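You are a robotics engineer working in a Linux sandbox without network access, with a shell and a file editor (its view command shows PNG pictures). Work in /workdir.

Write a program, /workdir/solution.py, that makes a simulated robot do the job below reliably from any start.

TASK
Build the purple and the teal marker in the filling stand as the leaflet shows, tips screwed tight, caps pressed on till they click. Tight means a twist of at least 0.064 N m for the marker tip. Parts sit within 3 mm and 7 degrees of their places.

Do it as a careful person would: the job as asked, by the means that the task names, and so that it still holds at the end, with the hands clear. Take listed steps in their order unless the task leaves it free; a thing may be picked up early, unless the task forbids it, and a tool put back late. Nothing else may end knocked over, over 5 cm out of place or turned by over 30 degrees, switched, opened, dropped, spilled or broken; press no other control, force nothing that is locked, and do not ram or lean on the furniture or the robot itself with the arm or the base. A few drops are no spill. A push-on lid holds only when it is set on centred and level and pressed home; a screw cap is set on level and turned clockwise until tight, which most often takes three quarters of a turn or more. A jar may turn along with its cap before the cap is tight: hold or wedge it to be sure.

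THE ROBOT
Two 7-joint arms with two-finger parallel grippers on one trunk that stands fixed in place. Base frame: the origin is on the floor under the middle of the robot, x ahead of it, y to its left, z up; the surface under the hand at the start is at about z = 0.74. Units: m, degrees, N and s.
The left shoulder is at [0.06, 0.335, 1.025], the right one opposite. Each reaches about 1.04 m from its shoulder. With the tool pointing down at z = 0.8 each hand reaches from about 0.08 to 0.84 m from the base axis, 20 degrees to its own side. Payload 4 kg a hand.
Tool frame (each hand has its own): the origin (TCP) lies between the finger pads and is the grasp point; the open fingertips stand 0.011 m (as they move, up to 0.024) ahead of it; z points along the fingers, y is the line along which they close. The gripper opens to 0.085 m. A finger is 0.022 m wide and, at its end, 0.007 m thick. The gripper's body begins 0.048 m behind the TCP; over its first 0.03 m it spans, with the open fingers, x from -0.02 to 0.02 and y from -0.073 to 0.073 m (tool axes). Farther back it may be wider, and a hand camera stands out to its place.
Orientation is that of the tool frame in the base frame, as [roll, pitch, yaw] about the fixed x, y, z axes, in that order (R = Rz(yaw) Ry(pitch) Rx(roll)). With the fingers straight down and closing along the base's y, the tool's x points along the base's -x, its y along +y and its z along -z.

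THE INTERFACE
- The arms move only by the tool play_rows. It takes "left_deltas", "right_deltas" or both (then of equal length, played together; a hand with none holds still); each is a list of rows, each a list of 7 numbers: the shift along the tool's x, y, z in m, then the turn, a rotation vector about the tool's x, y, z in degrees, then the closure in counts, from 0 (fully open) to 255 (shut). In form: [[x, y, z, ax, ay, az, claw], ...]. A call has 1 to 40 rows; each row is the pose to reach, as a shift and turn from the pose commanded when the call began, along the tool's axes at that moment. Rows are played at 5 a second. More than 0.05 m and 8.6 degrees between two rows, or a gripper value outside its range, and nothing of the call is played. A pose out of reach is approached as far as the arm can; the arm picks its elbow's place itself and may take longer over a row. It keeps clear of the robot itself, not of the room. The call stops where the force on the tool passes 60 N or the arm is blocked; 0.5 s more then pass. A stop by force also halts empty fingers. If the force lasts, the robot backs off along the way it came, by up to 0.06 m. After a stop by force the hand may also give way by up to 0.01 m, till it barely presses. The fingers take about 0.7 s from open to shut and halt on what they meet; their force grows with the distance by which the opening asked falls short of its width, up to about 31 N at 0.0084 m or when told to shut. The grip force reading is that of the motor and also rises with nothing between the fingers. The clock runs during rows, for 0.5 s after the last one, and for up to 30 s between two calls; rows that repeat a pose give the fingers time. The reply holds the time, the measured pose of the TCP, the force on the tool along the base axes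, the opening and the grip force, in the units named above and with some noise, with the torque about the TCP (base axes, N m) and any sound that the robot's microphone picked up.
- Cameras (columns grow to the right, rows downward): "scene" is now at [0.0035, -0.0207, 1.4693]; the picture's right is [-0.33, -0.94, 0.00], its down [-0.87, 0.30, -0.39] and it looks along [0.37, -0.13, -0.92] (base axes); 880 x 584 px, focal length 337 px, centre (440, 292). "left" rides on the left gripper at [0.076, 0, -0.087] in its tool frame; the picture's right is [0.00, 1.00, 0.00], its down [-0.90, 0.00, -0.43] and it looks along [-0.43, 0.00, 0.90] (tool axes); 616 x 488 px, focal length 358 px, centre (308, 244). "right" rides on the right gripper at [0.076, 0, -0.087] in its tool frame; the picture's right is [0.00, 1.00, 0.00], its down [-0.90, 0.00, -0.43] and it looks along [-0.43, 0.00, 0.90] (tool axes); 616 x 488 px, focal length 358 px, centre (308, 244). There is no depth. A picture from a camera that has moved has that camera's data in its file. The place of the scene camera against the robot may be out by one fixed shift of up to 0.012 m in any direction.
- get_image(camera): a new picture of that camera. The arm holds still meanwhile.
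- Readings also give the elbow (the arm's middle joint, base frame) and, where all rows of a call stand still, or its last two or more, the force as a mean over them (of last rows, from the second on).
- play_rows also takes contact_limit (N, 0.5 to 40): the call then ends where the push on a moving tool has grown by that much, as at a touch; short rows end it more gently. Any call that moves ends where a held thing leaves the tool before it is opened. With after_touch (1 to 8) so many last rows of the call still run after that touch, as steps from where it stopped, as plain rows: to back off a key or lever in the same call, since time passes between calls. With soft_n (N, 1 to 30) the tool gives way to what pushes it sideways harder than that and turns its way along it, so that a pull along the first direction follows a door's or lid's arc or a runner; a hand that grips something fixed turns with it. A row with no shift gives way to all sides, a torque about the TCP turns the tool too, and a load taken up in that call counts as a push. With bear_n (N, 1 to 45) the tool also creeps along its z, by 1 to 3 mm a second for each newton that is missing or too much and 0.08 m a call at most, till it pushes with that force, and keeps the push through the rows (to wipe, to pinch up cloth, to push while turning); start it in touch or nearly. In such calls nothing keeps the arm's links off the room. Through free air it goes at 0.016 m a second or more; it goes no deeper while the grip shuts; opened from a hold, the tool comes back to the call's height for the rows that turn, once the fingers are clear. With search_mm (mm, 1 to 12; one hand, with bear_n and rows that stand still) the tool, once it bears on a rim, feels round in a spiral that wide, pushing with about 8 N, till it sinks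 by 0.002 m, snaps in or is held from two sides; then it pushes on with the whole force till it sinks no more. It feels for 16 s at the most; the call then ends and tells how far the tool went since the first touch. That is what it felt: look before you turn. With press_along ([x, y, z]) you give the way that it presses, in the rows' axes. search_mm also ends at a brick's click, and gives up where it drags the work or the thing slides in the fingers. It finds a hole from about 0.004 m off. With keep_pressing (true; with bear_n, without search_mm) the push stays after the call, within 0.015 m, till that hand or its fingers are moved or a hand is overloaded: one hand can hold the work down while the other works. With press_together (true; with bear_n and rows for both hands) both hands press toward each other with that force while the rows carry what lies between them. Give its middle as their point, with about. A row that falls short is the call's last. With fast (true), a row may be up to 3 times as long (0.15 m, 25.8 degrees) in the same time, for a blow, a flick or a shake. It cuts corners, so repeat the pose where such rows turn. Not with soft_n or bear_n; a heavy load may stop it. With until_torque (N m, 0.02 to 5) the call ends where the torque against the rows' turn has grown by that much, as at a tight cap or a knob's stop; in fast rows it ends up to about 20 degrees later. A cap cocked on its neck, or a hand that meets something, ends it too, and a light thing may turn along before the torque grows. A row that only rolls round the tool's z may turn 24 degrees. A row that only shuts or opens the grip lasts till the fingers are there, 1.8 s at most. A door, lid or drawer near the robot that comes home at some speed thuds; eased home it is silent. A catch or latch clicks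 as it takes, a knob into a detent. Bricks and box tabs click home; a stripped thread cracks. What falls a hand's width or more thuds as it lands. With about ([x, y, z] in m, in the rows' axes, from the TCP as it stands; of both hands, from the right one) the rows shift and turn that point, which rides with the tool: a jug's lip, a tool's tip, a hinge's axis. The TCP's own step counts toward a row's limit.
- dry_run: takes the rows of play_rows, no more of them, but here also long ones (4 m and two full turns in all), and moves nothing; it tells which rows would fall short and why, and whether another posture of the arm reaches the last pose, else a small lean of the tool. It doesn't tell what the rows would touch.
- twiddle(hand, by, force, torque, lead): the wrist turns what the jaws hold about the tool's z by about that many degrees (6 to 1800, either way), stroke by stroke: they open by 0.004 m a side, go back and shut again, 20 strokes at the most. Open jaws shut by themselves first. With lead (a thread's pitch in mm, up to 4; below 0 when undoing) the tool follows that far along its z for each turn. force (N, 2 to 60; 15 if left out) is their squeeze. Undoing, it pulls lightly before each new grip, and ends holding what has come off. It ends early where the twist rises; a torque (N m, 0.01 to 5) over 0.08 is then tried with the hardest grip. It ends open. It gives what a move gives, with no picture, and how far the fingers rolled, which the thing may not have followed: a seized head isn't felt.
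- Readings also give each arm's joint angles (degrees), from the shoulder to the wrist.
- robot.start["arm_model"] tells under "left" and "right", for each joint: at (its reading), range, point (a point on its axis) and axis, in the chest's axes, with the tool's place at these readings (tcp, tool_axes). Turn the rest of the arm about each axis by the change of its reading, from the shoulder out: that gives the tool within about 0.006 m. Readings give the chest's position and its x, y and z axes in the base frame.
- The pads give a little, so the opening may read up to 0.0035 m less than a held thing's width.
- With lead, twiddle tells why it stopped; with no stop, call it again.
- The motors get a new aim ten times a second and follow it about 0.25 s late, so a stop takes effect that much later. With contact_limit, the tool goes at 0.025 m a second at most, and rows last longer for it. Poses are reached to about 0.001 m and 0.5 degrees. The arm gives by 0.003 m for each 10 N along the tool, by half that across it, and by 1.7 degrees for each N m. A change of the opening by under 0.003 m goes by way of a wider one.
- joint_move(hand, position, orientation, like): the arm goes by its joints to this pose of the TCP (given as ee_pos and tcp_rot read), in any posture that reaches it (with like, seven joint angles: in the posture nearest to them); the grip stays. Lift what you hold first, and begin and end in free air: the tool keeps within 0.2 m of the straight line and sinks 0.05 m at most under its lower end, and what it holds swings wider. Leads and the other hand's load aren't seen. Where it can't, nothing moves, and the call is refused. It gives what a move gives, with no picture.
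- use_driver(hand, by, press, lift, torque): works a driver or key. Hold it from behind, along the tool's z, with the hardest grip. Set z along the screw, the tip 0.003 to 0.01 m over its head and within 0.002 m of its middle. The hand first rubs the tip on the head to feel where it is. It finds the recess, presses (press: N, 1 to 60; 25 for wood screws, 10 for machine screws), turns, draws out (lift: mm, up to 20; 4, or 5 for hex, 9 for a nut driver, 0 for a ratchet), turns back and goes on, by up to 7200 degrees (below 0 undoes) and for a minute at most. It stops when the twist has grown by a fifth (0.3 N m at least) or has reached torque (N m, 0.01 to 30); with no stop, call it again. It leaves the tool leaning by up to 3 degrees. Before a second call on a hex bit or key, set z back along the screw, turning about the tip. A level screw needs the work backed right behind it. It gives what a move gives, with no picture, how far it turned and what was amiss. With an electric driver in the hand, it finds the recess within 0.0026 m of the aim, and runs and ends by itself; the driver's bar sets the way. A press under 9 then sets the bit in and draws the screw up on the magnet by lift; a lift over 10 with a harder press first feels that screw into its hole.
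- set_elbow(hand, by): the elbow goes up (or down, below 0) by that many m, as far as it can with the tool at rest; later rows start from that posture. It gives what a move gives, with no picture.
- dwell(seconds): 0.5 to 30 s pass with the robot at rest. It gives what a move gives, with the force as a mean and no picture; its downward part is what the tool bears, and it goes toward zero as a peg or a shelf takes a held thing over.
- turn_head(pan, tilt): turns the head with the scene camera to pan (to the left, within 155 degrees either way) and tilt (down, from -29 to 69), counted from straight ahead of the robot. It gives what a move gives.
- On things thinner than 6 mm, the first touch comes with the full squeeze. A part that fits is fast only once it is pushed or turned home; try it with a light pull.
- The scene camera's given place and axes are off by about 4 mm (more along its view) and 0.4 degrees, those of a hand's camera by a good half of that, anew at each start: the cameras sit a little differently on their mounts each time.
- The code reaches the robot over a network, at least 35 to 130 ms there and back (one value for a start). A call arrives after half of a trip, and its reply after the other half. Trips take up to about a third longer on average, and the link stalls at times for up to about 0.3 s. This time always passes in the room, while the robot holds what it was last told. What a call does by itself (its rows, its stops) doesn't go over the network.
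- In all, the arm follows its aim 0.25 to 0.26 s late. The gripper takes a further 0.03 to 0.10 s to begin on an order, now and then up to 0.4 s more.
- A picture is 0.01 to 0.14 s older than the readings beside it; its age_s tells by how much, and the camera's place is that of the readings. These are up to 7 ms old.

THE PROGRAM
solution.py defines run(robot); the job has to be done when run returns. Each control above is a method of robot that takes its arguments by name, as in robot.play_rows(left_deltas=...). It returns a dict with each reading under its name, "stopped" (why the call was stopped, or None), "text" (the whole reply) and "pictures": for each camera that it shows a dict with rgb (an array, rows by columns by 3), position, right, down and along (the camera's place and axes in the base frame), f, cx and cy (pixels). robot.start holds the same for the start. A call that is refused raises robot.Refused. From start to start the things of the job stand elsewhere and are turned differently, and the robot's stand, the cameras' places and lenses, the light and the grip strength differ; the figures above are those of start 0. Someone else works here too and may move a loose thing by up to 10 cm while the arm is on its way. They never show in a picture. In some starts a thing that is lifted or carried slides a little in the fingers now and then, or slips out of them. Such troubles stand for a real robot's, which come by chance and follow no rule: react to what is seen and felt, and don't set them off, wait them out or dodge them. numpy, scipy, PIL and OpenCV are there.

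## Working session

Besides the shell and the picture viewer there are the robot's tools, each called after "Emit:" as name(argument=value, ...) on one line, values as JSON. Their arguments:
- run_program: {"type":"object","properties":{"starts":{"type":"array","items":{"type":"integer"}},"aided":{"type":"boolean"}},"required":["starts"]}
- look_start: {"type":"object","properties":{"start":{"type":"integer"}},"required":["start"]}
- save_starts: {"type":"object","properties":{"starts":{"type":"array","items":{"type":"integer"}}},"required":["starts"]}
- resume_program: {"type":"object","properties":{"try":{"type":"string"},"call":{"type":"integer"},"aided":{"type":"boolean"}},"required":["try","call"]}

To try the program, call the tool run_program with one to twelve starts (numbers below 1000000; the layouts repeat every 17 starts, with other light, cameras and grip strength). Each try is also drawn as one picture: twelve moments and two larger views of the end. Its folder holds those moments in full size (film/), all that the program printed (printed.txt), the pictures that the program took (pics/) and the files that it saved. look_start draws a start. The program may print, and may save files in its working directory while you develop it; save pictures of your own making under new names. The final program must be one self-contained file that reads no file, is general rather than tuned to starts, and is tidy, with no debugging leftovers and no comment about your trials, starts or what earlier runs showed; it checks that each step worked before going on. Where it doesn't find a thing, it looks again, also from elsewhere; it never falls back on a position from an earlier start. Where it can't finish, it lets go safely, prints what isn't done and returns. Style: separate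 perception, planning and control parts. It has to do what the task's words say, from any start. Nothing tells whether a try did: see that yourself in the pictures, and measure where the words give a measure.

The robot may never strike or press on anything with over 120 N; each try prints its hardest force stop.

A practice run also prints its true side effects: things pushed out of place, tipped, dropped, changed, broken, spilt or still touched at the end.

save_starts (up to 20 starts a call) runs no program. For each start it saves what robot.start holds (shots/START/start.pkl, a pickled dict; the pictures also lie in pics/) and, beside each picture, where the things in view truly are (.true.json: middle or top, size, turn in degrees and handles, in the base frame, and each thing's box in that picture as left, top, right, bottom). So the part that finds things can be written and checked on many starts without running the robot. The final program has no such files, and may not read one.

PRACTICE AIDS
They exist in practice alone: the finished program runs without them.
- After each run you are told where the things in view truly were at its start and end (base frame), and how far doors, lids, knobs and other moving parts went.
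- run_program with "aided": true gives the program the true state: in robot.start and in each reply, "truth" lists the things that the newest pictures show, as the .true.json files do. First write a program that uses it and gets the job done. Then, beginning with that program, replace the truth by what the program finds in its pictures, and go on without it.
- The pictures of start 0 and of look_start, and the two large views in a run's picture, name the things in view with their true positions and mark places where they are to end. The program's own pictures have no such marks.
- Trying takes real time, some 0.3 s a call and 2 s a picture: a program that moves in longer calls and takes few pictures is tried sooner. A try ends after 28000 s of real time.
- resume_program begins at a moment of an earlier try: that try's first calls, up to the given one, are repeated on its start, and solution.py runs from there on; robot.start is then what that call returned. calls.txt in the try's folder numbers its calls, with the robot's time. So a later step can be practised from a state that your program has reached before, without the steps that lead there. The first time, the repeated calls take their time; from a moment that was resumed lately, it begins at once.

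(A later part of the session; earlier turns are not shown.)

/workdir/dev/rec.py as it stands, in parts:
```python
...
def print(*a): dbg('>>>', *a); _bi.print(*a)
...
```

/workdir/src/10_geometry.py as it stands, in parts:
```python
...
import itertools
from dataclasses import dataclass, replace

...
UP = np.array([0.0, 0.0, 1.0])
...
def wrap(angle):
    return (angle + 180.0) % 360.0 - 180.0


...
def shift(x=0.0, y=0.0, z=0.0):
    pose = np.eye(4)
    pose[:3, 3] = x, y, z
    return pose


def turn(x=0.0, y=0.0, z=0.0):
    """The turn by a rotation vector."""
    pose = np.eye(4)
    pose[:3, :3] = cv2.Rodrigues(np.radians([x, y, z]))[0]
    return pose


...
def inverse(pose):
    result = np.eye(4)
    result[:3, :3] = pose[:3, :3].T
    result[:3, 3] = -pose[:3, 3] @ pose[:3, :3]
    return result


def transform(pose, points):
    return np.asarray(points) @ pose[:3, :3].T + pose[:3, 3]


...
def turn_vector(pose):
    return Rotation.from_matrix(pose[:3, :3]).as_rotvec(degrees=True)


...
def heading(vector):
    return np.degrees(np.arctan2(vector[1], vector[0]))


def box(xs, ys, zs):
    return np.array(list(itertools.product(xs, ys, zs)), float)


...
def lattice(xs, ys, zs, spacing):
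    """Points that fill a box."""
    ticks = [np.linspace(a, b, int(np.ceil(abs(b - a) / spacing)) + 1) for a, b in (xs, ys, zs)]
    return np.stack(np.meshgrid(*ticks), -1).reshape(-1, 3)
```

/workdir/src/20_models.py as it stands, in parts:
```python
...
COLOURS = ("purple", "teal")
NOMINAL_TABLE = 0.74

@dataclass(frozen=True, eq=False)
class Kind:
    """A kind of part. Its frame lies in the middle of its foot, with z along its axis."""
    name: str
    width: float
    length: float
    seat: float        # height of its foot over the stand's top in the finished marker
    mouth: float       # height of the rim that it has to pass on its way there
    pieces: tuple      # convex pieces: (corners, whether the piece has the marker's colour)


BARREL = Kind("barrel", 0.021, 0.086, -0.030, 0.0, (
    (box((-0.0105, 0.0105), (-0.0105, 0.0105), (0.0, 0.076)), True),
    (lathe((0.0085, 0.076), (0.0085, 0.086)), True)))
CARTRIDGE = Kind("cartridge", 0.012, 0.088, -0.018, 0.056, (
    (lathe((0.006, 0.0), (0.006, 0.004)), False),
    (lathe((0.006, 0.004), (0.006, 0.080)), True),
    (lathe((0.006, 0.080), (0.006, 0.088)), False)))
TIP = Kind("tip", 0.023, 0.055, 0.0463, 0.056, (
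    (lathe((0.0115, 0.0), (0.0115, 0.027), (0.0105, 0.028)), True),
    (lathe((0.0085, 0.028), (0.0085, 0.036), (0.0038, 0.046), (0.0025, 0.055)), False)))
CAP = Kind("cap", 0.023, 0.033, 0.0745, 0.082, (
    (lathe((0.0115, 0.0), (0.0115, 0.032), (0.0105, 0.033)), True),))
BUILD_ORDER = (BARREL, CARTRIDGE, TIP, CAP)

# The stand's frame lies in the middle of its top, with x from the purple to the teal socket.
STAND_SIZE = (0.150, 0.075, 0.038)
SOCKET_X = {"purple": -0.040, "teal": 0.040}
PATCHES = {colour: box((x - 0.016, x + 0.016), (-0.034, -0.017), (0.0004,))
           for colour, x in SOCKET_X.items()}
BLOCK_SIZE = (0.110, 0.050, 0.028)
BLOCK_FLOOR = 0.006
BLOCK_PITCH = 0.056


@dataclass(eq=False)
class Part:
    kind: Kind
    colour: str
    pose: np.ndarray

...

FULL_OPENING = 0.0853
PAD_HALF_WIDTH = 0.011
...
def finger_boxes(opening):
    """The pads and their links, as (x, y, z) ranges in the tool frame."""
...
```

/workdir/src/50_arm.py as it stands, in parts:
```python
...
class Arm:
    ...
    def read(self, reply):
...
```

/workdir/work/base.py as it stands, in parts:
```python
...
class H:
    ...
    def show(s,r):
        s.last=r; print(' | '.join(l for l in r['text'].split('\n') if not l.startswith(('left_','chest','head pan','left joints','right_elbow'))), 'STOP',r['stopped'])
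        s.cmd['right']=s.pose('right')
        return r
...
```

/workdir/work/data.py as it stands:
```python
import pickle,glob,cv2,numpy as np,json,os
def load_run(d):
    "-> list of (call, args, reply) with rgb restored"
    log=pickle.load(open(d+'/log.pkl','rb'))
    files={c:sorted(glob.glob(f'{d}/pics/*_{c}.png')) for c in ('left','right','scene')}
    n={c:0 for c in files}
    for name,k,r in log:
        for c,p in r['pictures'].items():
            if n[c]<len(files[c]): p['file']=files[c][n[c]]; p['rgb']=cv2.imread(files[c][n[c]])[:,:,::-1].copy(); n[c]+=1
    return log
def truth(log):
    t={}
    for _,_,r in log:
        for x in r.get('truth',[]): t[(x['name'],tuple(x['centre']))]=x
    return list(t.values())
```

View /workdir/work/a.png

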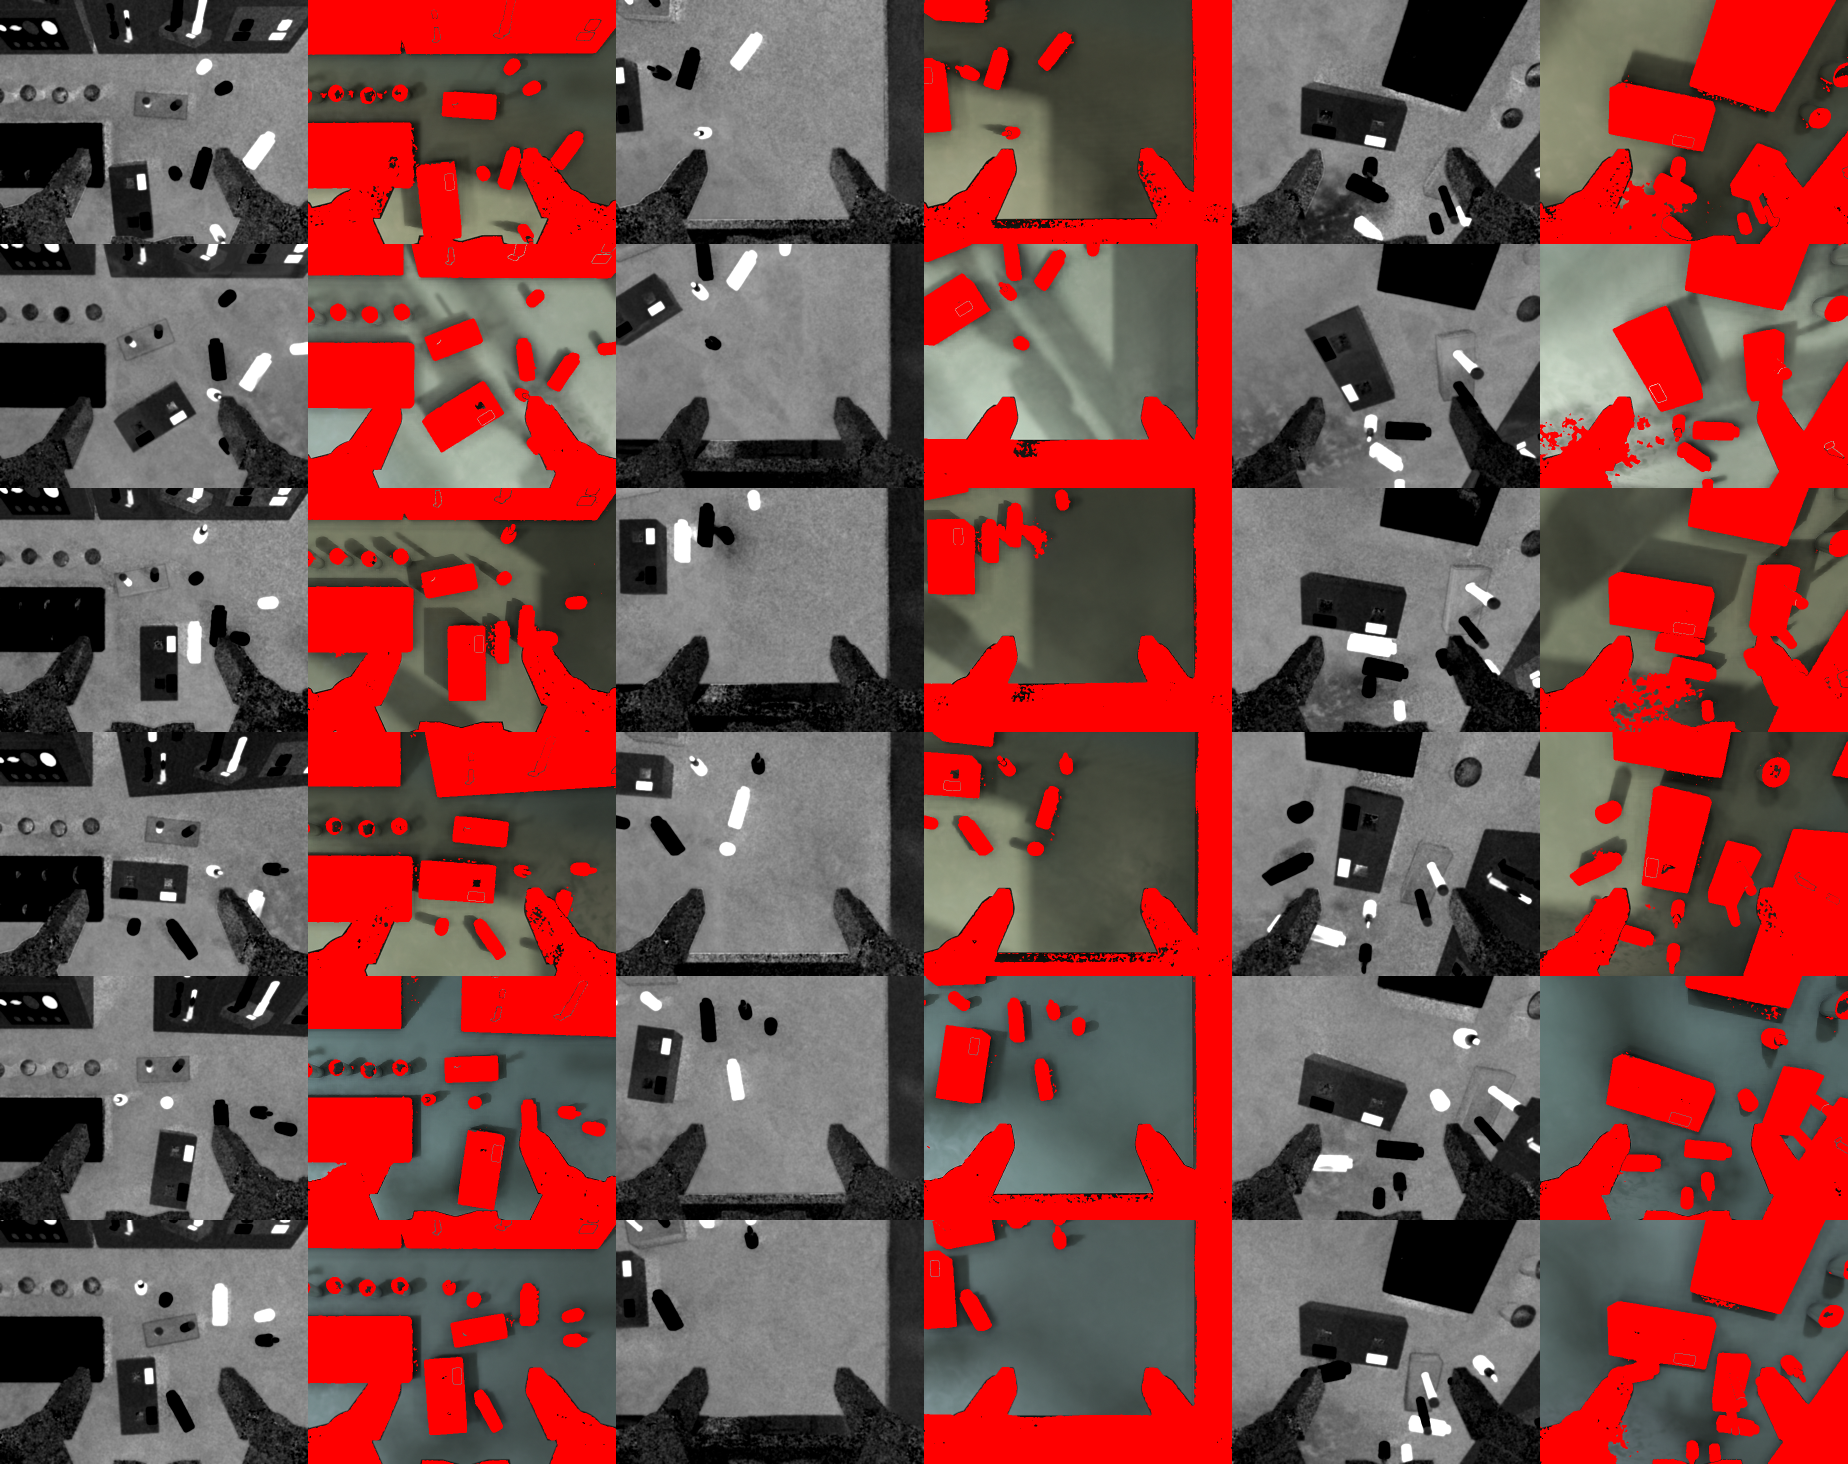

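```bash
cd /workdir; python3 - <<'E'
s=open('src/20_models.py').read()
a=s.index('@dataclass(eq=False)\nclass Part:'); b=s.index('FULL_OPENING')
s=s[:a]+'''@dataclass(frozen=True, eq=False)
class Part:
    kind: Kind
    colour: str
    pose: np.ndarray
    bare: tuple = (0.0, 1.0)    # the stretch of its axis that no other thing covers

    def __str__(self):
        return f"{self.colour} {self.kind.name}"

    def at(self, pose):
        return replace(self, pose=pose)

    def pieces(self):
        """The convex pieces that can be seen, in the base frame, each with its colour or None."""
        pieces = []
        for corners, coloured in self.kind.pieces:
            heights = np.minimum(np.maximum(corners[:, 2], self.bare[0]), self.bare[1])
            if np.ptp(heights) > 0.001:
                pieces.append((transform(self.pose, np.c_[corners[:, :2], heights]),
                               self.colour if coloured else None))
        return pieces

    def corners(self):
        return transform(self.pose, np.vstack([corners for corners, _ in self.kind.pieces]))

    def middle(self):
        return transform(self.pose, UP * self.kind.length / 2)

    def lying(self):
        return abs(self.pose[2, 2]) < 0.7


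@dataclass(frozen=True, eq=False)
class Stand:
    pose: np.ndarray
    colour = None

    def at(self, pose):
        return Stand(pose)

    def pieces(self):
        return [(transform(self.pose, PATCHES[colour]), colour) for colour in COLOURS]

    def corners(self):
        x, y, z = STAND_SIZE
        return transform(self.pose, box((-x / 2, x / 2), (-y / 2, y / 2), (-z, 0.0)))

    def middle(self):
        return self.pose[:3, 3]

    def seat(self, kind, colour):
        """The pose of a part in the finished marker."""
        return self.pose @ shift(x=SOCKET_X[colour], z=kind.seat)


'''+s[b:]
open('src/20_models.py','w').write(s)
E
cat > src/30_pictures.py <<'E'


# ======================================================================================
# Perception: pictures
# ======================================================================================

TABLE_CHROMA = np.array([0.09, 0.0])    # what the table is white-balanced to
COLOUR_THRESHOLD = 0.28


def chroma(rgb):
    """Green against magenta and red against blue, whatever the brightness."""
    r, g, b = np.moveaxis(np.log(rgb + 6), -1, 0)
    return np.stack([g - (r + b) / 2, r - b], -1)


def colour_score(rgb, colour):
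    """About 0.6 on a part of that colour and under 0.2 on anything else."""
    r, g, b = np.moveaxis(rgb, -1, 0)
    if colour == "teal":
        excess = np.minimum(g, 1.1 * b) - r
    else:
        excess = 1.1 * (np.minimum(b, 1.6 * r) - g - np.maximum(r - b, 0))
    return excess / (np.maximum(np.maximum(r, g), b) + 10)


def hull(pixels):
    return cv2.convexHull(pixels.astype(np.float32))[:, 0]


def fill(image, polygon, value):
    cv2.fillConvexPoly(image, np.round(polygon * 16).astype(np.int32), value, shift=4)


def grown(mask, radius):
    disc = cv2.getStructuringElement(cv2.MORPH_ELLIPSE, (2 * radius + 1,) * 2)
    return cv2.dilate(mask.astype(np.uint8), disc) > 0


def outside_by(polygon, pixels):
    """How far each pixel lies outside a convex polygon; below zero inside."""
    sides = np.roll(polygon, -1, 0) - polygon
    normals = np.c_[sides[:, 1], -sides[:, 0]] / (np.linalg.norm(sides, axis=1)[:, None] + 1e-9)
    return (pixels @ normals.T - np.sum(normals * polygon, 1)).max(1)


class Camera:
    """What is learnt about a hand camera: its colour cast and how it sits on its mount."""

    def __init__(self, picture):
        self.gains = np.ones(3, np.float32)
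        self.mount = np.eye(4)
        self.edge_bias = 0.3
        self.calibrated = False
        view = View(picture, self)
        pixels = view.project(lattice((0.25, 0.75), (-0.4, 0.4), (NOMINAL_TABLE,) * 2, 0.01))
        upper = view.contains(pixels) & (pixels[:, 1] < view.centre[1] + 40)
        green, red = np.median(chroma(view.sample(pixels[None, upper])[0]), 0) - TABLE_CHROMA
        self.gains = np.exp([-red / 2, -green, red / 2]).astype(np.float32)


class View:
    """One picture, with the pose and the opening of the hand that took it."""

    def __init__(self, picture, camera, tool=None, opening=FULL_OPENING):
        self.camera, self.tool, self.opening = camera, tool, opening
        self.rgb = np.asarray(picture["rgb"], np.float32) * camera.gains
        self.size = np.array(self.rgb.shape[1::-1])
        self.focal = picture["f"]
        self.centre = np.array([picture["cx"], picture["cy"]]) - 0.5
        self.given = shift(*picture["position"])
        self.given[:3, :3] = np.column_stack([picture[axis] for axis in ("right", "down", "along")])

    @property
    def pose(self):
        return self.given @ self.camera.mount

    def distance(self, point):
        return np.linalg.norm(point - self.pose[:3, 3])

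    def project(self, points):
        local = transform(inverse(self.pose), points)
        return self.centre + self.focal * local[..., :2] / np.maximum(local[..., 2:], 0.02)

    def at_height(self, pixel, height):
        """Where the ray through a pixel meets a level plane."""
        ray = self.pose[:3, :3] @ np.append((pixel - self.centre) / self.focal, 1.0)
        return self.pose[:3, 3] + ray * (height - self.pose[2, 3]) / min(ray[2], -0.05)

    def contains(self, pixels, margin=3):
        return np.all((pixels >= margin) & (pixels <= self.size - 1 - margin), axis=-1)

    def sample(self, pixels):
        pixels = pixels.astype(np.float32)
        return cv2.remap(self.rgb, pixels[..., 0], pixels[..., 1], cv2.INTER_LINEAR,
                         borderMode=cv2.BORDER_REPLICATE)

    @cached_property
    def fingers(self):
        """The pixels that the hand may cover."""
        mask = np.zeros(self.rgb.shape[:2], np.uint8)
        for ranges in finger_boxes(self.opening):
            fill(mask, hull(self.project(transform(self.tool, box(*ranges)))), 1)
        return grown(mask, 6)

    @cached_property
    def colours(self):
        smooth = cv2.GaussianBlur(self.rgb, (0, 0), 0.7)
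        return {colour: colour_score(smooth, colour) > COLOUR_THRESHOLD for colour in COLOURS}

    @cached_property
    def table(self):
        """The pixels that show bare table."""
        off = np.abs(chroma(cv2.GaussianBlur(self.rgb, (0, 0), 1.2)) - TABLE_CHROMA)
        other = (off[..., 0] > 0.04) | (off[..., 1] > 0.28) | self.fingers
        return grown(~grown(other, 4), 4)
E
cat > src/31_fitting.py <<'E'


# ======================================================================================
# Perception: fitting the models to pictures
# ======================================================================================

class Silhouette:
    """A convex piece of a thing as one view shows it."""

    def __init__(self, view, thing, corners, colour):
        pixels = view.project(corners)
        order = cv2.convexHull(pixels.astype(np.float32), returnPoints=False)[:, 0]
        self.thing, self.colour = thing, colour
        self.corners, self.polygon = corners[order], pixels[order]
        self.distance = view.distance(corners.mean(0))

    def near(self, low, high):
        return np.all(self.polygon.max(0) > low) and np.all(self.polygon.min(0) < high)

    def outline(self, spacing=2.5):
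        """Points along the outline, their pixels, and the outward directions there."""
        sides = np.roll(self.polygon, -1, 0) - self.polygon
        lengths = np.linalg.norm(sides, axis=1) + 1e-9
        ends = np.cumsum(lengths)
        marks = np.arange(spacing / 2, ends[-1], max(spacing, ends[-1] / 150))
        side = np.searchsorted(ends, marks)
        share = (1 - (ends[side] - marks) / lengths[side])[:, None]
        points = (1 - share) * self.corners[side] + share * np.roll(self.corners, -1, 0)[side]
        return points, np.c_[sides[side, 1], -sides[side, 0]] / lengths[side, None]


def silhouettes(view, things):
    """The pieces of the things, from far to near."""
    pieces = [Silhouette(view, thing, *piece) for thing in things for piece in thing.pieces()]
    return sorted(pieces, key=lambda piece: -piece.distance)


def find_edges(view, pixels, normals, colour, reach):
    """Looks along each normal for the place where the colour ends, to a fraction of a pixel.
    Returns the distances to those places and whether each one was found."""
    offsets = np.arange(-reach - 3, reach + 3.01, 0.5)
    profiles = view.sample(pixels[:, None] + offsets[None, :, None] * normals[:, None])
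    score = np.clip(colour_score(profiles, colour), 0, 0.6)
    drop = (score[:, :-12] + score[:, 2:-10] + score[:, 4:-8]
            - score[:, 8:-4] - score[:, 10:-2] - score[:, 12:])
    best = np.argmax(drop - 0.3 * np.abs(offsets[6:-6]) / reach, 1)
    row = np.arange(len(pixels))
    window = profiles[row[:, None], best[:, None] + np.arange(13)]
    inner, outer = window[:, :3].mean(1), window[:, -3:].mean(1)
    found = ((colour_score(inner, colour) > COLOUR_THRESHOLD + 0.03)
             & (colour_score(outer, colour) < COLOUR_THRESHOLD - 0.03) & (drop[row, best] > 0.55))
    contrast = inner - outer
    cover = (np.einsum("nkc,nc->nk", window - outer[:, None], contrast)
             / (np.sum(contrast ** 2, 1)[:, None] + 1e-6))
    return offsets[best + 6] + (np.clip(cover[:, 2:11], -0.1, 1.1).sum(1) - 4.5) / 2, found


class Edges:
    """The colour edges of some things in one view, paired with points of their models."""

    def __init__(self, view, things, others, reach, held):
        self.view, self.expected, self.groups = view, 0, []
        pieces = silhouettes(view, [*things, *others])
        for piece in pieces:
            if piece.thing not in things or not piece.near(0, view.size):
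                continue
            colour = piece.colour or piece.thing.colour
            points, normals = piece.outline()
            pixels = view.project(points)
            clear = view.contains(pixels, 5)
            if not held:
                clear[clear] = ~view.fingers[tuple(np.round(pixels[clear]).astype(int).T[::-1])]
            on_colour = np.zeros(len(points), bool)
            for other in pieces:
                if other is not piece and other.near(pixels.min(0) - 3, pixels.max(0) + 3):
                    outside = outside_by(other.polygon, pixels + 1.5 * normals)
                    if other.colour == colour and not piece.colour and (
                            other.distance > piece.distance or other.thing is piece.thing):
                        on_colour |= outside < -1.5
                    elif other.distance < piece.distance or other.colour == piece.colour:
                        clear &= outside > 1.5
            if not piece.colour:
                clear, normals = clear & on_colour, -normals
            if clear.any():
                points, pixels, normals = points[clear], pixels[clear], normals[clear]
                offsets, found = find_edges(view, pixels, normals, colour, reach)
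                self.expected += len(points)
                self.groups.append((things.index(piece.thing),
                                    transform(inverse(piece.thing.pose), points[found]),
                                    (pixels + offsets[:, None] * normals)[found], normals[found]))

    def errors(self, things):
        return np.concatenate([np.zeros(0)] + [
            np.sum((self.view.project(transform(things[index].pose, points)) - pixels) * normals, 1)
            - self.view.camera.edge_bias for index, points, pixels, normals in self.groups])


@dataclass
class Fit:
    things: list
    matched: np.ndarray     # for each view, how many edge points lie on the fitted outline
    expected: np.ndarray    # and how many should

    @property
    def thing(self):
        return self.things[-1]

    def good(self, share=0.5, least=15):
        return self.matched.sum() >= max(share * self.expected.sum(), least)


def fit_edges(model, count, views, others=(), reaches=(8, 4, 2), held=False):
    """Fits model(values) -> things to the views. The values count in standard deviations."""
    def residuals(trial):
        things = model(trial)
        errors = np.concatenate([edge.errors(things) for edge in edges])
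        return np.r_[np.sign(errors) * slack * np.sqrt(np.log1p((errors / slack) ** 2)), trial]

    values = np.zeros(count)
    for reach in reaches:
        edges = [Edges(view, model(values), others, reach, held) for view in views]
        slack = reach / 4
        values = least_squares(residuals, values, method="lm", max_nfev=30 * count, ftol=1e-4).x
    things = model(values)
    return Fit(things, np.array([np.sum(np.abs(edge.errors(things)) < 1.0) for edge in edges]),
               np.array([edge.expected for edge in edges]))


def nudge(frame, values, spread):
    """A small motion along and about the axes of a frame, as a motion in the base frame."""
    amounts = values * np.array(spread)
    return frame @ shift(*amounts[:3]) @ turn(*amounts[3:]) @ inverse(frame)


def refine(thing, views, others, spread, frame=None, **options):
    """Fits one thing. The spread tells how far it may be off along and about the frame's axes."""
    frame = shift(*thing.middle()) if frame is None else frame
    return fit_edges(lambda values: [thing.at(nudge(frame, values, spread) @ thing.pose)],
                     6, views, others, **options)


ON_THE_LEVEL = (0.01, 0.01, 0.0, 0.0, 0.0, 10.0)


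class Overlap:
    """How well the colour in one view covers the place where a thing should show."""

    def __init__(self, view, thing, colour, others=(), held=False):
        own = silhouettes(view, [thing])
        pixels = np.vstack([piece.polygon for piece in own if piece.colour == colour])
        low = np.maximum(pixels.min(0).astype(int) - 8, 0)
        high = np.minimum(pixels.max(0).astype(int) + 10, view.size)
        self.area = self.score = self.filled = self.on_table = 0.0
        self.seen = False
        if np.any(high - low < 10):
            return
        window = np.s_[low[1]:high[1], low[0]:high[0]]
        labels = np.zeros((high - low)[::-1], np.uint8)
        around = [piece for piece in silhouettes(view, others) if piece.near(low, high)]
        for piece in sorted(own + around, key=lambda piece: -piece.distance):
            mine = piece.thing is thing
            fill(labels, piece.polygon - low, int(piece.colour == colour) if mine else 2)
        open_to_view = (labels < 2) & (held | ~view.fingers[window])
        inside = (labels == 1) & open_to_view
        whole = cv2.contourArea(hull(pixels))
        self.area = inside.sum()
        self.seen = self.area > max(0.3 * whole, 40)
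        if not self.seen:
            return
        coloured = view.colours[colour][window]
        close, wide = grown(labels == 1, 3), grown(labels == 1, 8)
        core = inside & ~grown(labels != 1, 1)
        stray = coloured & wide & ~close & open_to_view & ~grown(labels == 2, 2)
        hits = np.sum(coloured & inside)
        self.centroid = np.argwhere(inside).mean(0)[::-1] + low
        self.filled = np.sum(coloured & core) / max(core.sum(), 1)
        self.score = hits / (np.sum((inside | coloured & close) & open_to_view) + stray.sum())
        self.on_table = np.mean(view.table[window][wide & ~close])


def agreement(thing, colour, views, others=()):
    """The overlap score over all views that see the thing, from 0 to 1, with the worst quarter
    left out (something may stand in front). It takes two views."""
    overlaps = [Overlap(view, thing, colour, others) for view in views]
    scores = sorted(overlap.score for overlap in overlaps if overlap.seen)
    return np.mean(scores[len(scores) // 4:]) if len(scores) > 1 else 0.0


def calibrate(camera, stand, views, others, known_height):
    """Finds how the camera sits on its mount from views of the stand's two patches."""
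    def model(values):
        camera.mount = start @ nudge(np.eye(4), values[6:12], (0.003,) * 3 + (0.3,) * 3)
        camera.edge_bias = 0.3 + 0.1 * values[12]
        spread = (0.01, 0.01, 0.0 if known_height else 0.003, 0.0, 0.0, 5.0)
        return [stand.at(nudge(shift(*stand.middle()), values[:6], spread) @ stand.pose)]

    start = camera.mount
    fit = fit_edges(model, 13, views, others, reaches=(12, 6, 3, 2))
    seen = fit.expected > 30
    camera.calibrated = bool(seen.sum() > 2 and np.all(fit.matched[seen] > fit.expected[seen] / 2))
    if not camera.calibrated:
        camera.mount = start
    return fit.thing
E
cat > src/32_finding.py <<'E'


# ======================================================================================
# Perception: finding the things
# ======================================================================================

def blobs(view, colour):
    """The patches of a colour: middle, area, and direction of the long axis, in pixels."""
    mask = (view.colours[colour] & ~view.fingers).astype(np.uint8)
    count, labels, stats, middles = cv2.connectedComponentsWithStats(mask)
    for label in range(1, count):
        left, top, width, height, area = stats[label]
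        if area >= 40:
            spots = np.argwhere(labels[top:top + height, left:left + width] == label)[:, ::-1]
            yield middles[label], area, np.linalg.eigh(np.cov(spots.T))[1][:, 1]


def find_stand(views, table, others=()):
    """The stand, by its purple and its teal patch. None if it is not seen."""
    top = table + STAND_SIZE[2]
    guesses = []
    for view in views:
        spots = [[view.at_height(middle, top) for middle, _, _ in blobs(view, colour)]
                 for colour in COLOURS]
        for purple, teal in itertools.product(*spots):
            if abs(np.linalg.norm(teal - purple) - 0.08) < 0.012:
                pose = shift(*(purple + teal) / 2) @ turn(z=heading(teal - purple))
                guesses.append(Stand(pose @ shift(y=-PATCHES["teal"][:, 1].mean())))

    def score(stand):
        return min(agreement(stand, colour, views, others) for colour in COLOURS)

    fitted = [refine(stand, views, others, ON_THE_LEVEL).thing
              for stand in sorted(guesses, key=score, reverse=True)[:3]]
    best = max(fitted, key=score, default=None)
    return best if best and score(best) > 0.5 else None


def resting_parts(kind, colour, floor, direction):
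    """The ways in which a part can rest on a level surface; lying, it points along a heading."""
    if kind is CARTRIDGE:
        yield Part(kind, colour, shift(z=floor + BLOCK_FLOOR), (BLOCK_SIZE[2] - BLOCK_FLOOR, 1.0))
    else:
        yield Part(kind, colour, shift(z=floor))
    for way in (direction, direction + 180):
        yield Part(kind, colour, shift(z=floor + kind.width / 2) @ turn(z=way) @ turn(y=90))


def guess_parts(view, kind, colour, floor, others):
    """Parts that would explain a patch of colour in one view."""
    for middle, area, axis in blobs(view, colour):
        spot = view.at_height(middle, floor + kind.width / 2)
        direction = heading(view.at_height(middle + axis, spot[2]) - spot)
        if not (WORK_AREA[0] < spot[0] < WORK_AREA[1] and WORK_AREA[2] < spot[1] < WORK_AREA[3]):
            continue
        for part in resting_parts(kind, colour, floor, direction):
            body = next(corners for corners, tint in part.pieces() if tint).mean(0)
            part = part.at(shift(*view.at_height(middle, body[2]) - body) @ part.pose)
            overlap = Overlap(view, part, colour, others)
            if overlap.seen and 0.5 < area / overlap.area < 1.7:
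                error = view.at_height(middle, body[2]) - view.at_height(overlap.centroid, body[2])
                yield part.at(shift(*error) @ part.pose)


def find_parts(wanted, views, floors, others):
    """Finds as many of the wanted (kind, colour) as it can, each at most once."""
    candidates = []
    for (kind, colour), floor in itertools.product(wanted, floors):
        guesses = []
        for view in views:
            for part in guess_parts(view, kind, colour, floor, others):
                if not any(np.linalg.norm(part.middle() - other.middle()) < 0.003
                           and part.pose[:3, 2] @ other.pose[:3, 2] > 0.99 for other in guesses):
                    guesses.append(part)
        guesses.sort(key=lambda part: -agreement(part, colour, views, others))
        candidates += [refine(part, views, others, ON_THE_LEVEL, reaches=(6, 3)).thing
                       for part in guesses[:4]]

    def score(part):
        known = [*others, *found]
        overlaps = [Overlap(view, part, part.colour, known) for view in views]
        on_sheet = floors[0] + 0.008 > part.corners()[:, 2].min() and max(
            overlap.on_table for overlap in overlaps) < 0.15
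        taken = any(np.linalg.norm(part.middle() - other.middle()) < 0.015 for other in found)
        return 0.0 if on_sheet or taken else agreement(part, part.colour, views, known)

    found = []
    while candidates:
        scores = [score(part) for part in candidates]
        best = candidates[int(np.argmax(scores))]
        if max(scores) < 0.6:
            break
        found.append(best)
        candidates = [part for part in candidates
                      if (part.kind, part.colour) != (best.kind, best.colour)]
    return found


WORK_AREA = (0.15, 1.0, -0.55, 0.60)
CELL = 0.0025
GRID = (round((WORK_AREA[1] - WORK_AREA[0]) / CELL), round((WORK_AREA[3] - WORK_AREA[2]) / CELL))


def cells(points):
    """The (row, column) of the height maps that each point lies over, as fractions."""
    return (np.asarray(points)[..., :2] - (WORK_AREA[0], WORK_AREA[2])) / CELL


def footprint(corners):
    mask = np.zeros(GRID, np.uint8)
    fill(mask, hull(cells(corners)[:, ::-1]), 1)
    return mask > 0


def map_clutter(views, table, known):
    """How high the things that are not known may stand: a place is free from the height at which
    some view sees bare table through it."""
    levels = np.arange(0.0, 0.30, 0.006)
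    heights = np.full(GRID, levels[-1], np.float32)
    for level in levels[::-1]:
        plane = np.array([[0, CELL, WORK_AREA[0]], [CELL, 0, WORK_AREA[2]],
                          [0, 0, table + level], [0, 0, 1]])
        for view in views:
            local = (inverse(view.pose) @ plane)[:3]
            lens = np.array([[view.focal, 0, view.centre[0]], [0, view.focal, view.centre[1]], [0, 0, 1]])
            if view.pose[2, 3] > table + level + 0.05:
                free = cv2.warpPerspective(view.table.view(np.uint8), lens @ local, GRID[::-1],
                                           flags=cv2.INTER_NEAREST | cv2.WARP_INVERSE_MAP)
                heights[free > 0] = level
    for thing in known:
        heights[grown(footprint(thing.corners()), 3)] = 0.0
    return cv2.morphologyEx(heights, cv2.MORPH_OPEN, np.ones((4, 4), np.uint8))
E
sed -i 's/^from dataclasses import dataclass, replace/from dataclasses import dataclass, replace\nfrom functools import cached_property/' src/10_geometry.py
cat > work/lib.py <<'E'
import glob as _g
exec(''.join(open(f).read() for f in sorted(_g.glob('/workdir/src/[1-4]*.py'))))
from data import *
np.set_printoptions(precision=3,suppress=True,linewidth=170)
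def tool_of(r,side):
    T=shift(*r[side+'_ee_pos']); T[:3,:3]=Rotation.from_euler('xyz',r[side+'_tcp_rot'],degrees=True).as_matrix(); return T
def views_of(log):
    cams={s:Camera(log[0][2]['pictures'][s]) for s in ('left','right')}; V=[]; last=None
    for i,(n,k,r) in enumerate(log):
        if 'right_ee_pos' in r: last=r
        for s in ('left','right'):
            if s in r['pictures'] and 'rgb' in r['pictures'][s]:
                v=View(r['pictures'][s],cams[s],tool_of(last,s),last[s+'_opening']); v.side=s; v.call=i; V.append(v)
    return cams,V
def draw(v,things,sc=1.0,crop=None,fingers=False,edges=None):
    im=(255*np.clip(v.rgb[:,:,::-1]/255,0,1)**0.6).astype(np.uint8).copy()
    if fingers: im[v.fingers,2]=120
    o=np.zeros(2)
    if crop is not None:
        c,h=crop; sc=sc/(2*h); o=np.array(c)-h; n=int(round(2*h*sc))
        im=cv2.warpAffine(im,np.array([[sc,0,-o[0]*sc],[0,sc,-o[1]*sc]]),(n,n),flags=cv2.INTER_CUBIC)
    else: im=cv2.warpAffine(im,np.array([[sc,0,0],[0,sc,0.]]),tuple((v.size*sc).astype(int)),flags=cv2.INTER_CUBIC)
    for p in silhouettes(v,things): cv2.polylines(im,[np.clip((p.polygon-o)*sc*16,-1e6,1e6).astype(np.int32)],True,(0,255,255),1,cv2.LINE_AA,4)
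    if edges:
        for g in edges.groups:
            for p in (g[2]-o)*sc: cv2.circle(im,tuple(int(round(u)) for u in p),1,(0,0,255),-1)
    return im
def sheet(tiles,cols,name='/workdir/work/a.png'):
    tiles=list(tiles)
    while len(tiles)%cols: tiles.append(tiles[0]*0)
    cv2.imwrite(name,np.vstack([np.hstack(tiles[i:i+cols]) for i in range(0,len(tiles),cols)]))
NAMES={'barrel':'marker barrel','cartridge':'ink cartridge','tip':'marker tip','cap':'marker cap'}
E
cat > work/t7.py <<'E'
from lib import *
import sys,time
maps=[]
for s in map(int,sys.argv[1:]):
    log=load_run(f'../runs/012_start{s}'); T=truth(log); cams,V=views_of(log); R=[v for v in V if v.side=='right']
    t0=time.time(); st=find_stand(R[:7],0.74); t1=time.time()
    st=calibrate(cams['right'],st,R,[],False); t2=time.time()
    ts=[t for t in T if t['name']=='filling stand'][0]
    print(s,'stand err',((st.middle()-ts['centre']-[0,0,.019])*1e3).round(1),round(wrap(heading(st.pose[:3,0])-ts['yaw']),1),cams['right'].calibrated,(cams['right'].mount[:3,3]*1e3).round(1),turn_vector(cams['right'].mount).round(2),round(cams['right'].edge_bias,2))
    table=st.pose[2,3]-0.038
    P=find_parts(list(itertools.product(BUILD_ORDER,COLOURS)),R[:7],[table],[st]); t3=time.time()
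    out=[]
    for p in P:
        t=min([t for t in T if t['name']==NAMES[p.kind.name]],key=lambda t:np.linalg.norm(p.middle()-t['centre']))
        out.append('%s %s %.2f%s'%(p.colour[0]+p.kind.name[:3],((p.middle()-t['centre'])[:2]*1e3).round(1),agreement(p,p.colour,R[:7],[st]+[q for q in P if q is not p]),' %.0f'%wrap(heading(p.pose[:3,2])-t['yaw']-90) if p.lying() else ''))
    H=map_clutter(R[:7]+[V[0]],table,[st]+P); t4=time.time()
    print('   ',len(P),' | '.join(out),np.diff([t0,t1,t2,t3,t4]).round(1))
    maps.append(cv2.applyColorMap(np.clip(H[::-1,::-1]/0.15*255,0,255).astype(np.uint8),cv2.COLORMAP_TURBO))
maps.append(cv2.resize(draw(R[3],[st]+P,fingers=True),maps[0].shape[1::-1]))
sheet(maps,4)
E
cd work; python3 t7.py 1 2 3
```

```text
1 stand err [ 0.1 -0.3 -0.7] 0.3 True [ 0.8  0.1 -2.7] [0.07 0.1  0.13] 0.28
    6 tcap [0.7 0.2] 0.95 | tbar [ 0.5 -0.1] 0.94 0 | pcap [ 0.2 -0.1] 0.92 | pbar [ 0.6 -0.6] 0.90 1 | pcar [ 0.6 -0.6] 0.79 | tcar [-162.     9.8] 0.71 [0.3 0.1 2.9 0.2]
2 stand err [-0.1  0.6 -0.1] -0.2 True [ 0.2 -2.1  4.2] [ 0.09  0.06 -0.3 ] 0.07
    7 tcap [-0.1  0.7] 0.96 | tbar [-0.6  0.7] 0.95 -0 | pcap [-0.6  0.7] 0.92 | pbar [0.3 0.9] 0.90 0 | pcar [-0.6 -0.2] 0.82 | ptip [-0.3  0.9] 0.78 | tcar [-1.3 -0.3] 0.73 [0.4 0.1 3.5 0.2]
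3 stand err [ 0.2  0.7 -0.5] 0.2 True [-0.7 -2.1 -0.2] [-0.03 -0.21  0.04] 0.25
    6 tcap [-0.6  0.4] 0.93 | tbar [0.5 0.6] 0.94 -1 | pbar [0.2 0.2] 0.92 -0 | pcap [0.  0.2] 0.91 | tcar [ -51.9 -304.5] 0.90 | pcar [-0.2 -0.2] 0.82 [0.3 0.1 3.  0.2]
```

```bash
cd /workdir/work; cat > t8.py <<'E'
from lib import *
tiles=[]
for s,nm,idx in [(3,'tip',0),(3,'tip',1),(1,'tip',1),(3,'cartridge',1)]:
    log=load_run(f'../runs/012_start{s}'); T=truth(log); cams,V=views_of(log); R=[v for v in V if v.side=='right']
    st=calibrate(cams['right'],find_stand(R[:7],0.74),R,[],False)
    t=[t for t in T if t['name']==NAMES[nm]][idx]
    kind=TIP if nm=='tip' else CARTRIDGE
    c=[next(resting_parts(kind,col,0.74,0)) for col in COLOURS]; c=[p.at(shift(*t['centre'][:2])@p.pose) for p in c]
    p=max(c,key=lambda p:agreement(p,p.colour,R[:7])); f=refine(p,R,[st],ON_THE_LEVEL); p=f.thing
    print(f.matched,f.expected,[round(float(Overlap(v,p,p.colour).score),2) for v in R],[int(Overlap(v,p,p.colour).area) for v in R])
    k=0
    for v in R:
        if Overlap(v,p,p.colour).area>20 and k<6:
            k+=1; tiles.append(draw(v,[p],300,(v.project(p.middle()),35),edges=Edges(v,[p],[st],2,False)))
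    tiles+=[tiles[0]*0]*(6-k)
sheet(tiles,6)
E
cp a.png b.png; python3 t8.py
```

```text
[24 28  0 12 22 27 28 41  0  0 33] [35 28  0 14 26 38 39 64  0  0 56] [0.59, 0.45, 0.0, 0.0, 0.73, 0.6, 0.68, 0.71, 0.0, 0.0, 0.77] [269, 171, 0, 141, 340, 287, 368, 862, 0, 0, 769]
[26 31 32 19  6 32 31 63 32 34 27] [30 40 38 25 10 40 40 87 46 45 30] [0.74, 0.64, 0.77, 0.75, 0.0, 0.77, 0.78, 0.66, 0.8, 0.83, 0.92] [281, 272, 397, 252, 47, 417, 419, 541, 612, 606, 453]
[31 25  0  0  0 31 27 43 14  0 43] [39 38  0  0  0 38 38 63 16  0 61] [0.5, 0.47, 0.0, 0.0, 0.0, 0.66, 0.58, 0.78, 0.0, 0.0, 0.79] [200, 229, 0, 0, 0, 313, 326, 962, 150, 0, 902]
[25 45 13 14  0  0  0 55 28 46 48] [25 52 24 19  0  0  0 62 45 57 52] [0.84, 0.88, 0.59, 0.55, 0.0, 0.0, 0.0, 0.88, 0.81, 0.86, 0.88] [256, 695, 205, 131, 0, 0, 0, 1474, 656, 954, 726]
```

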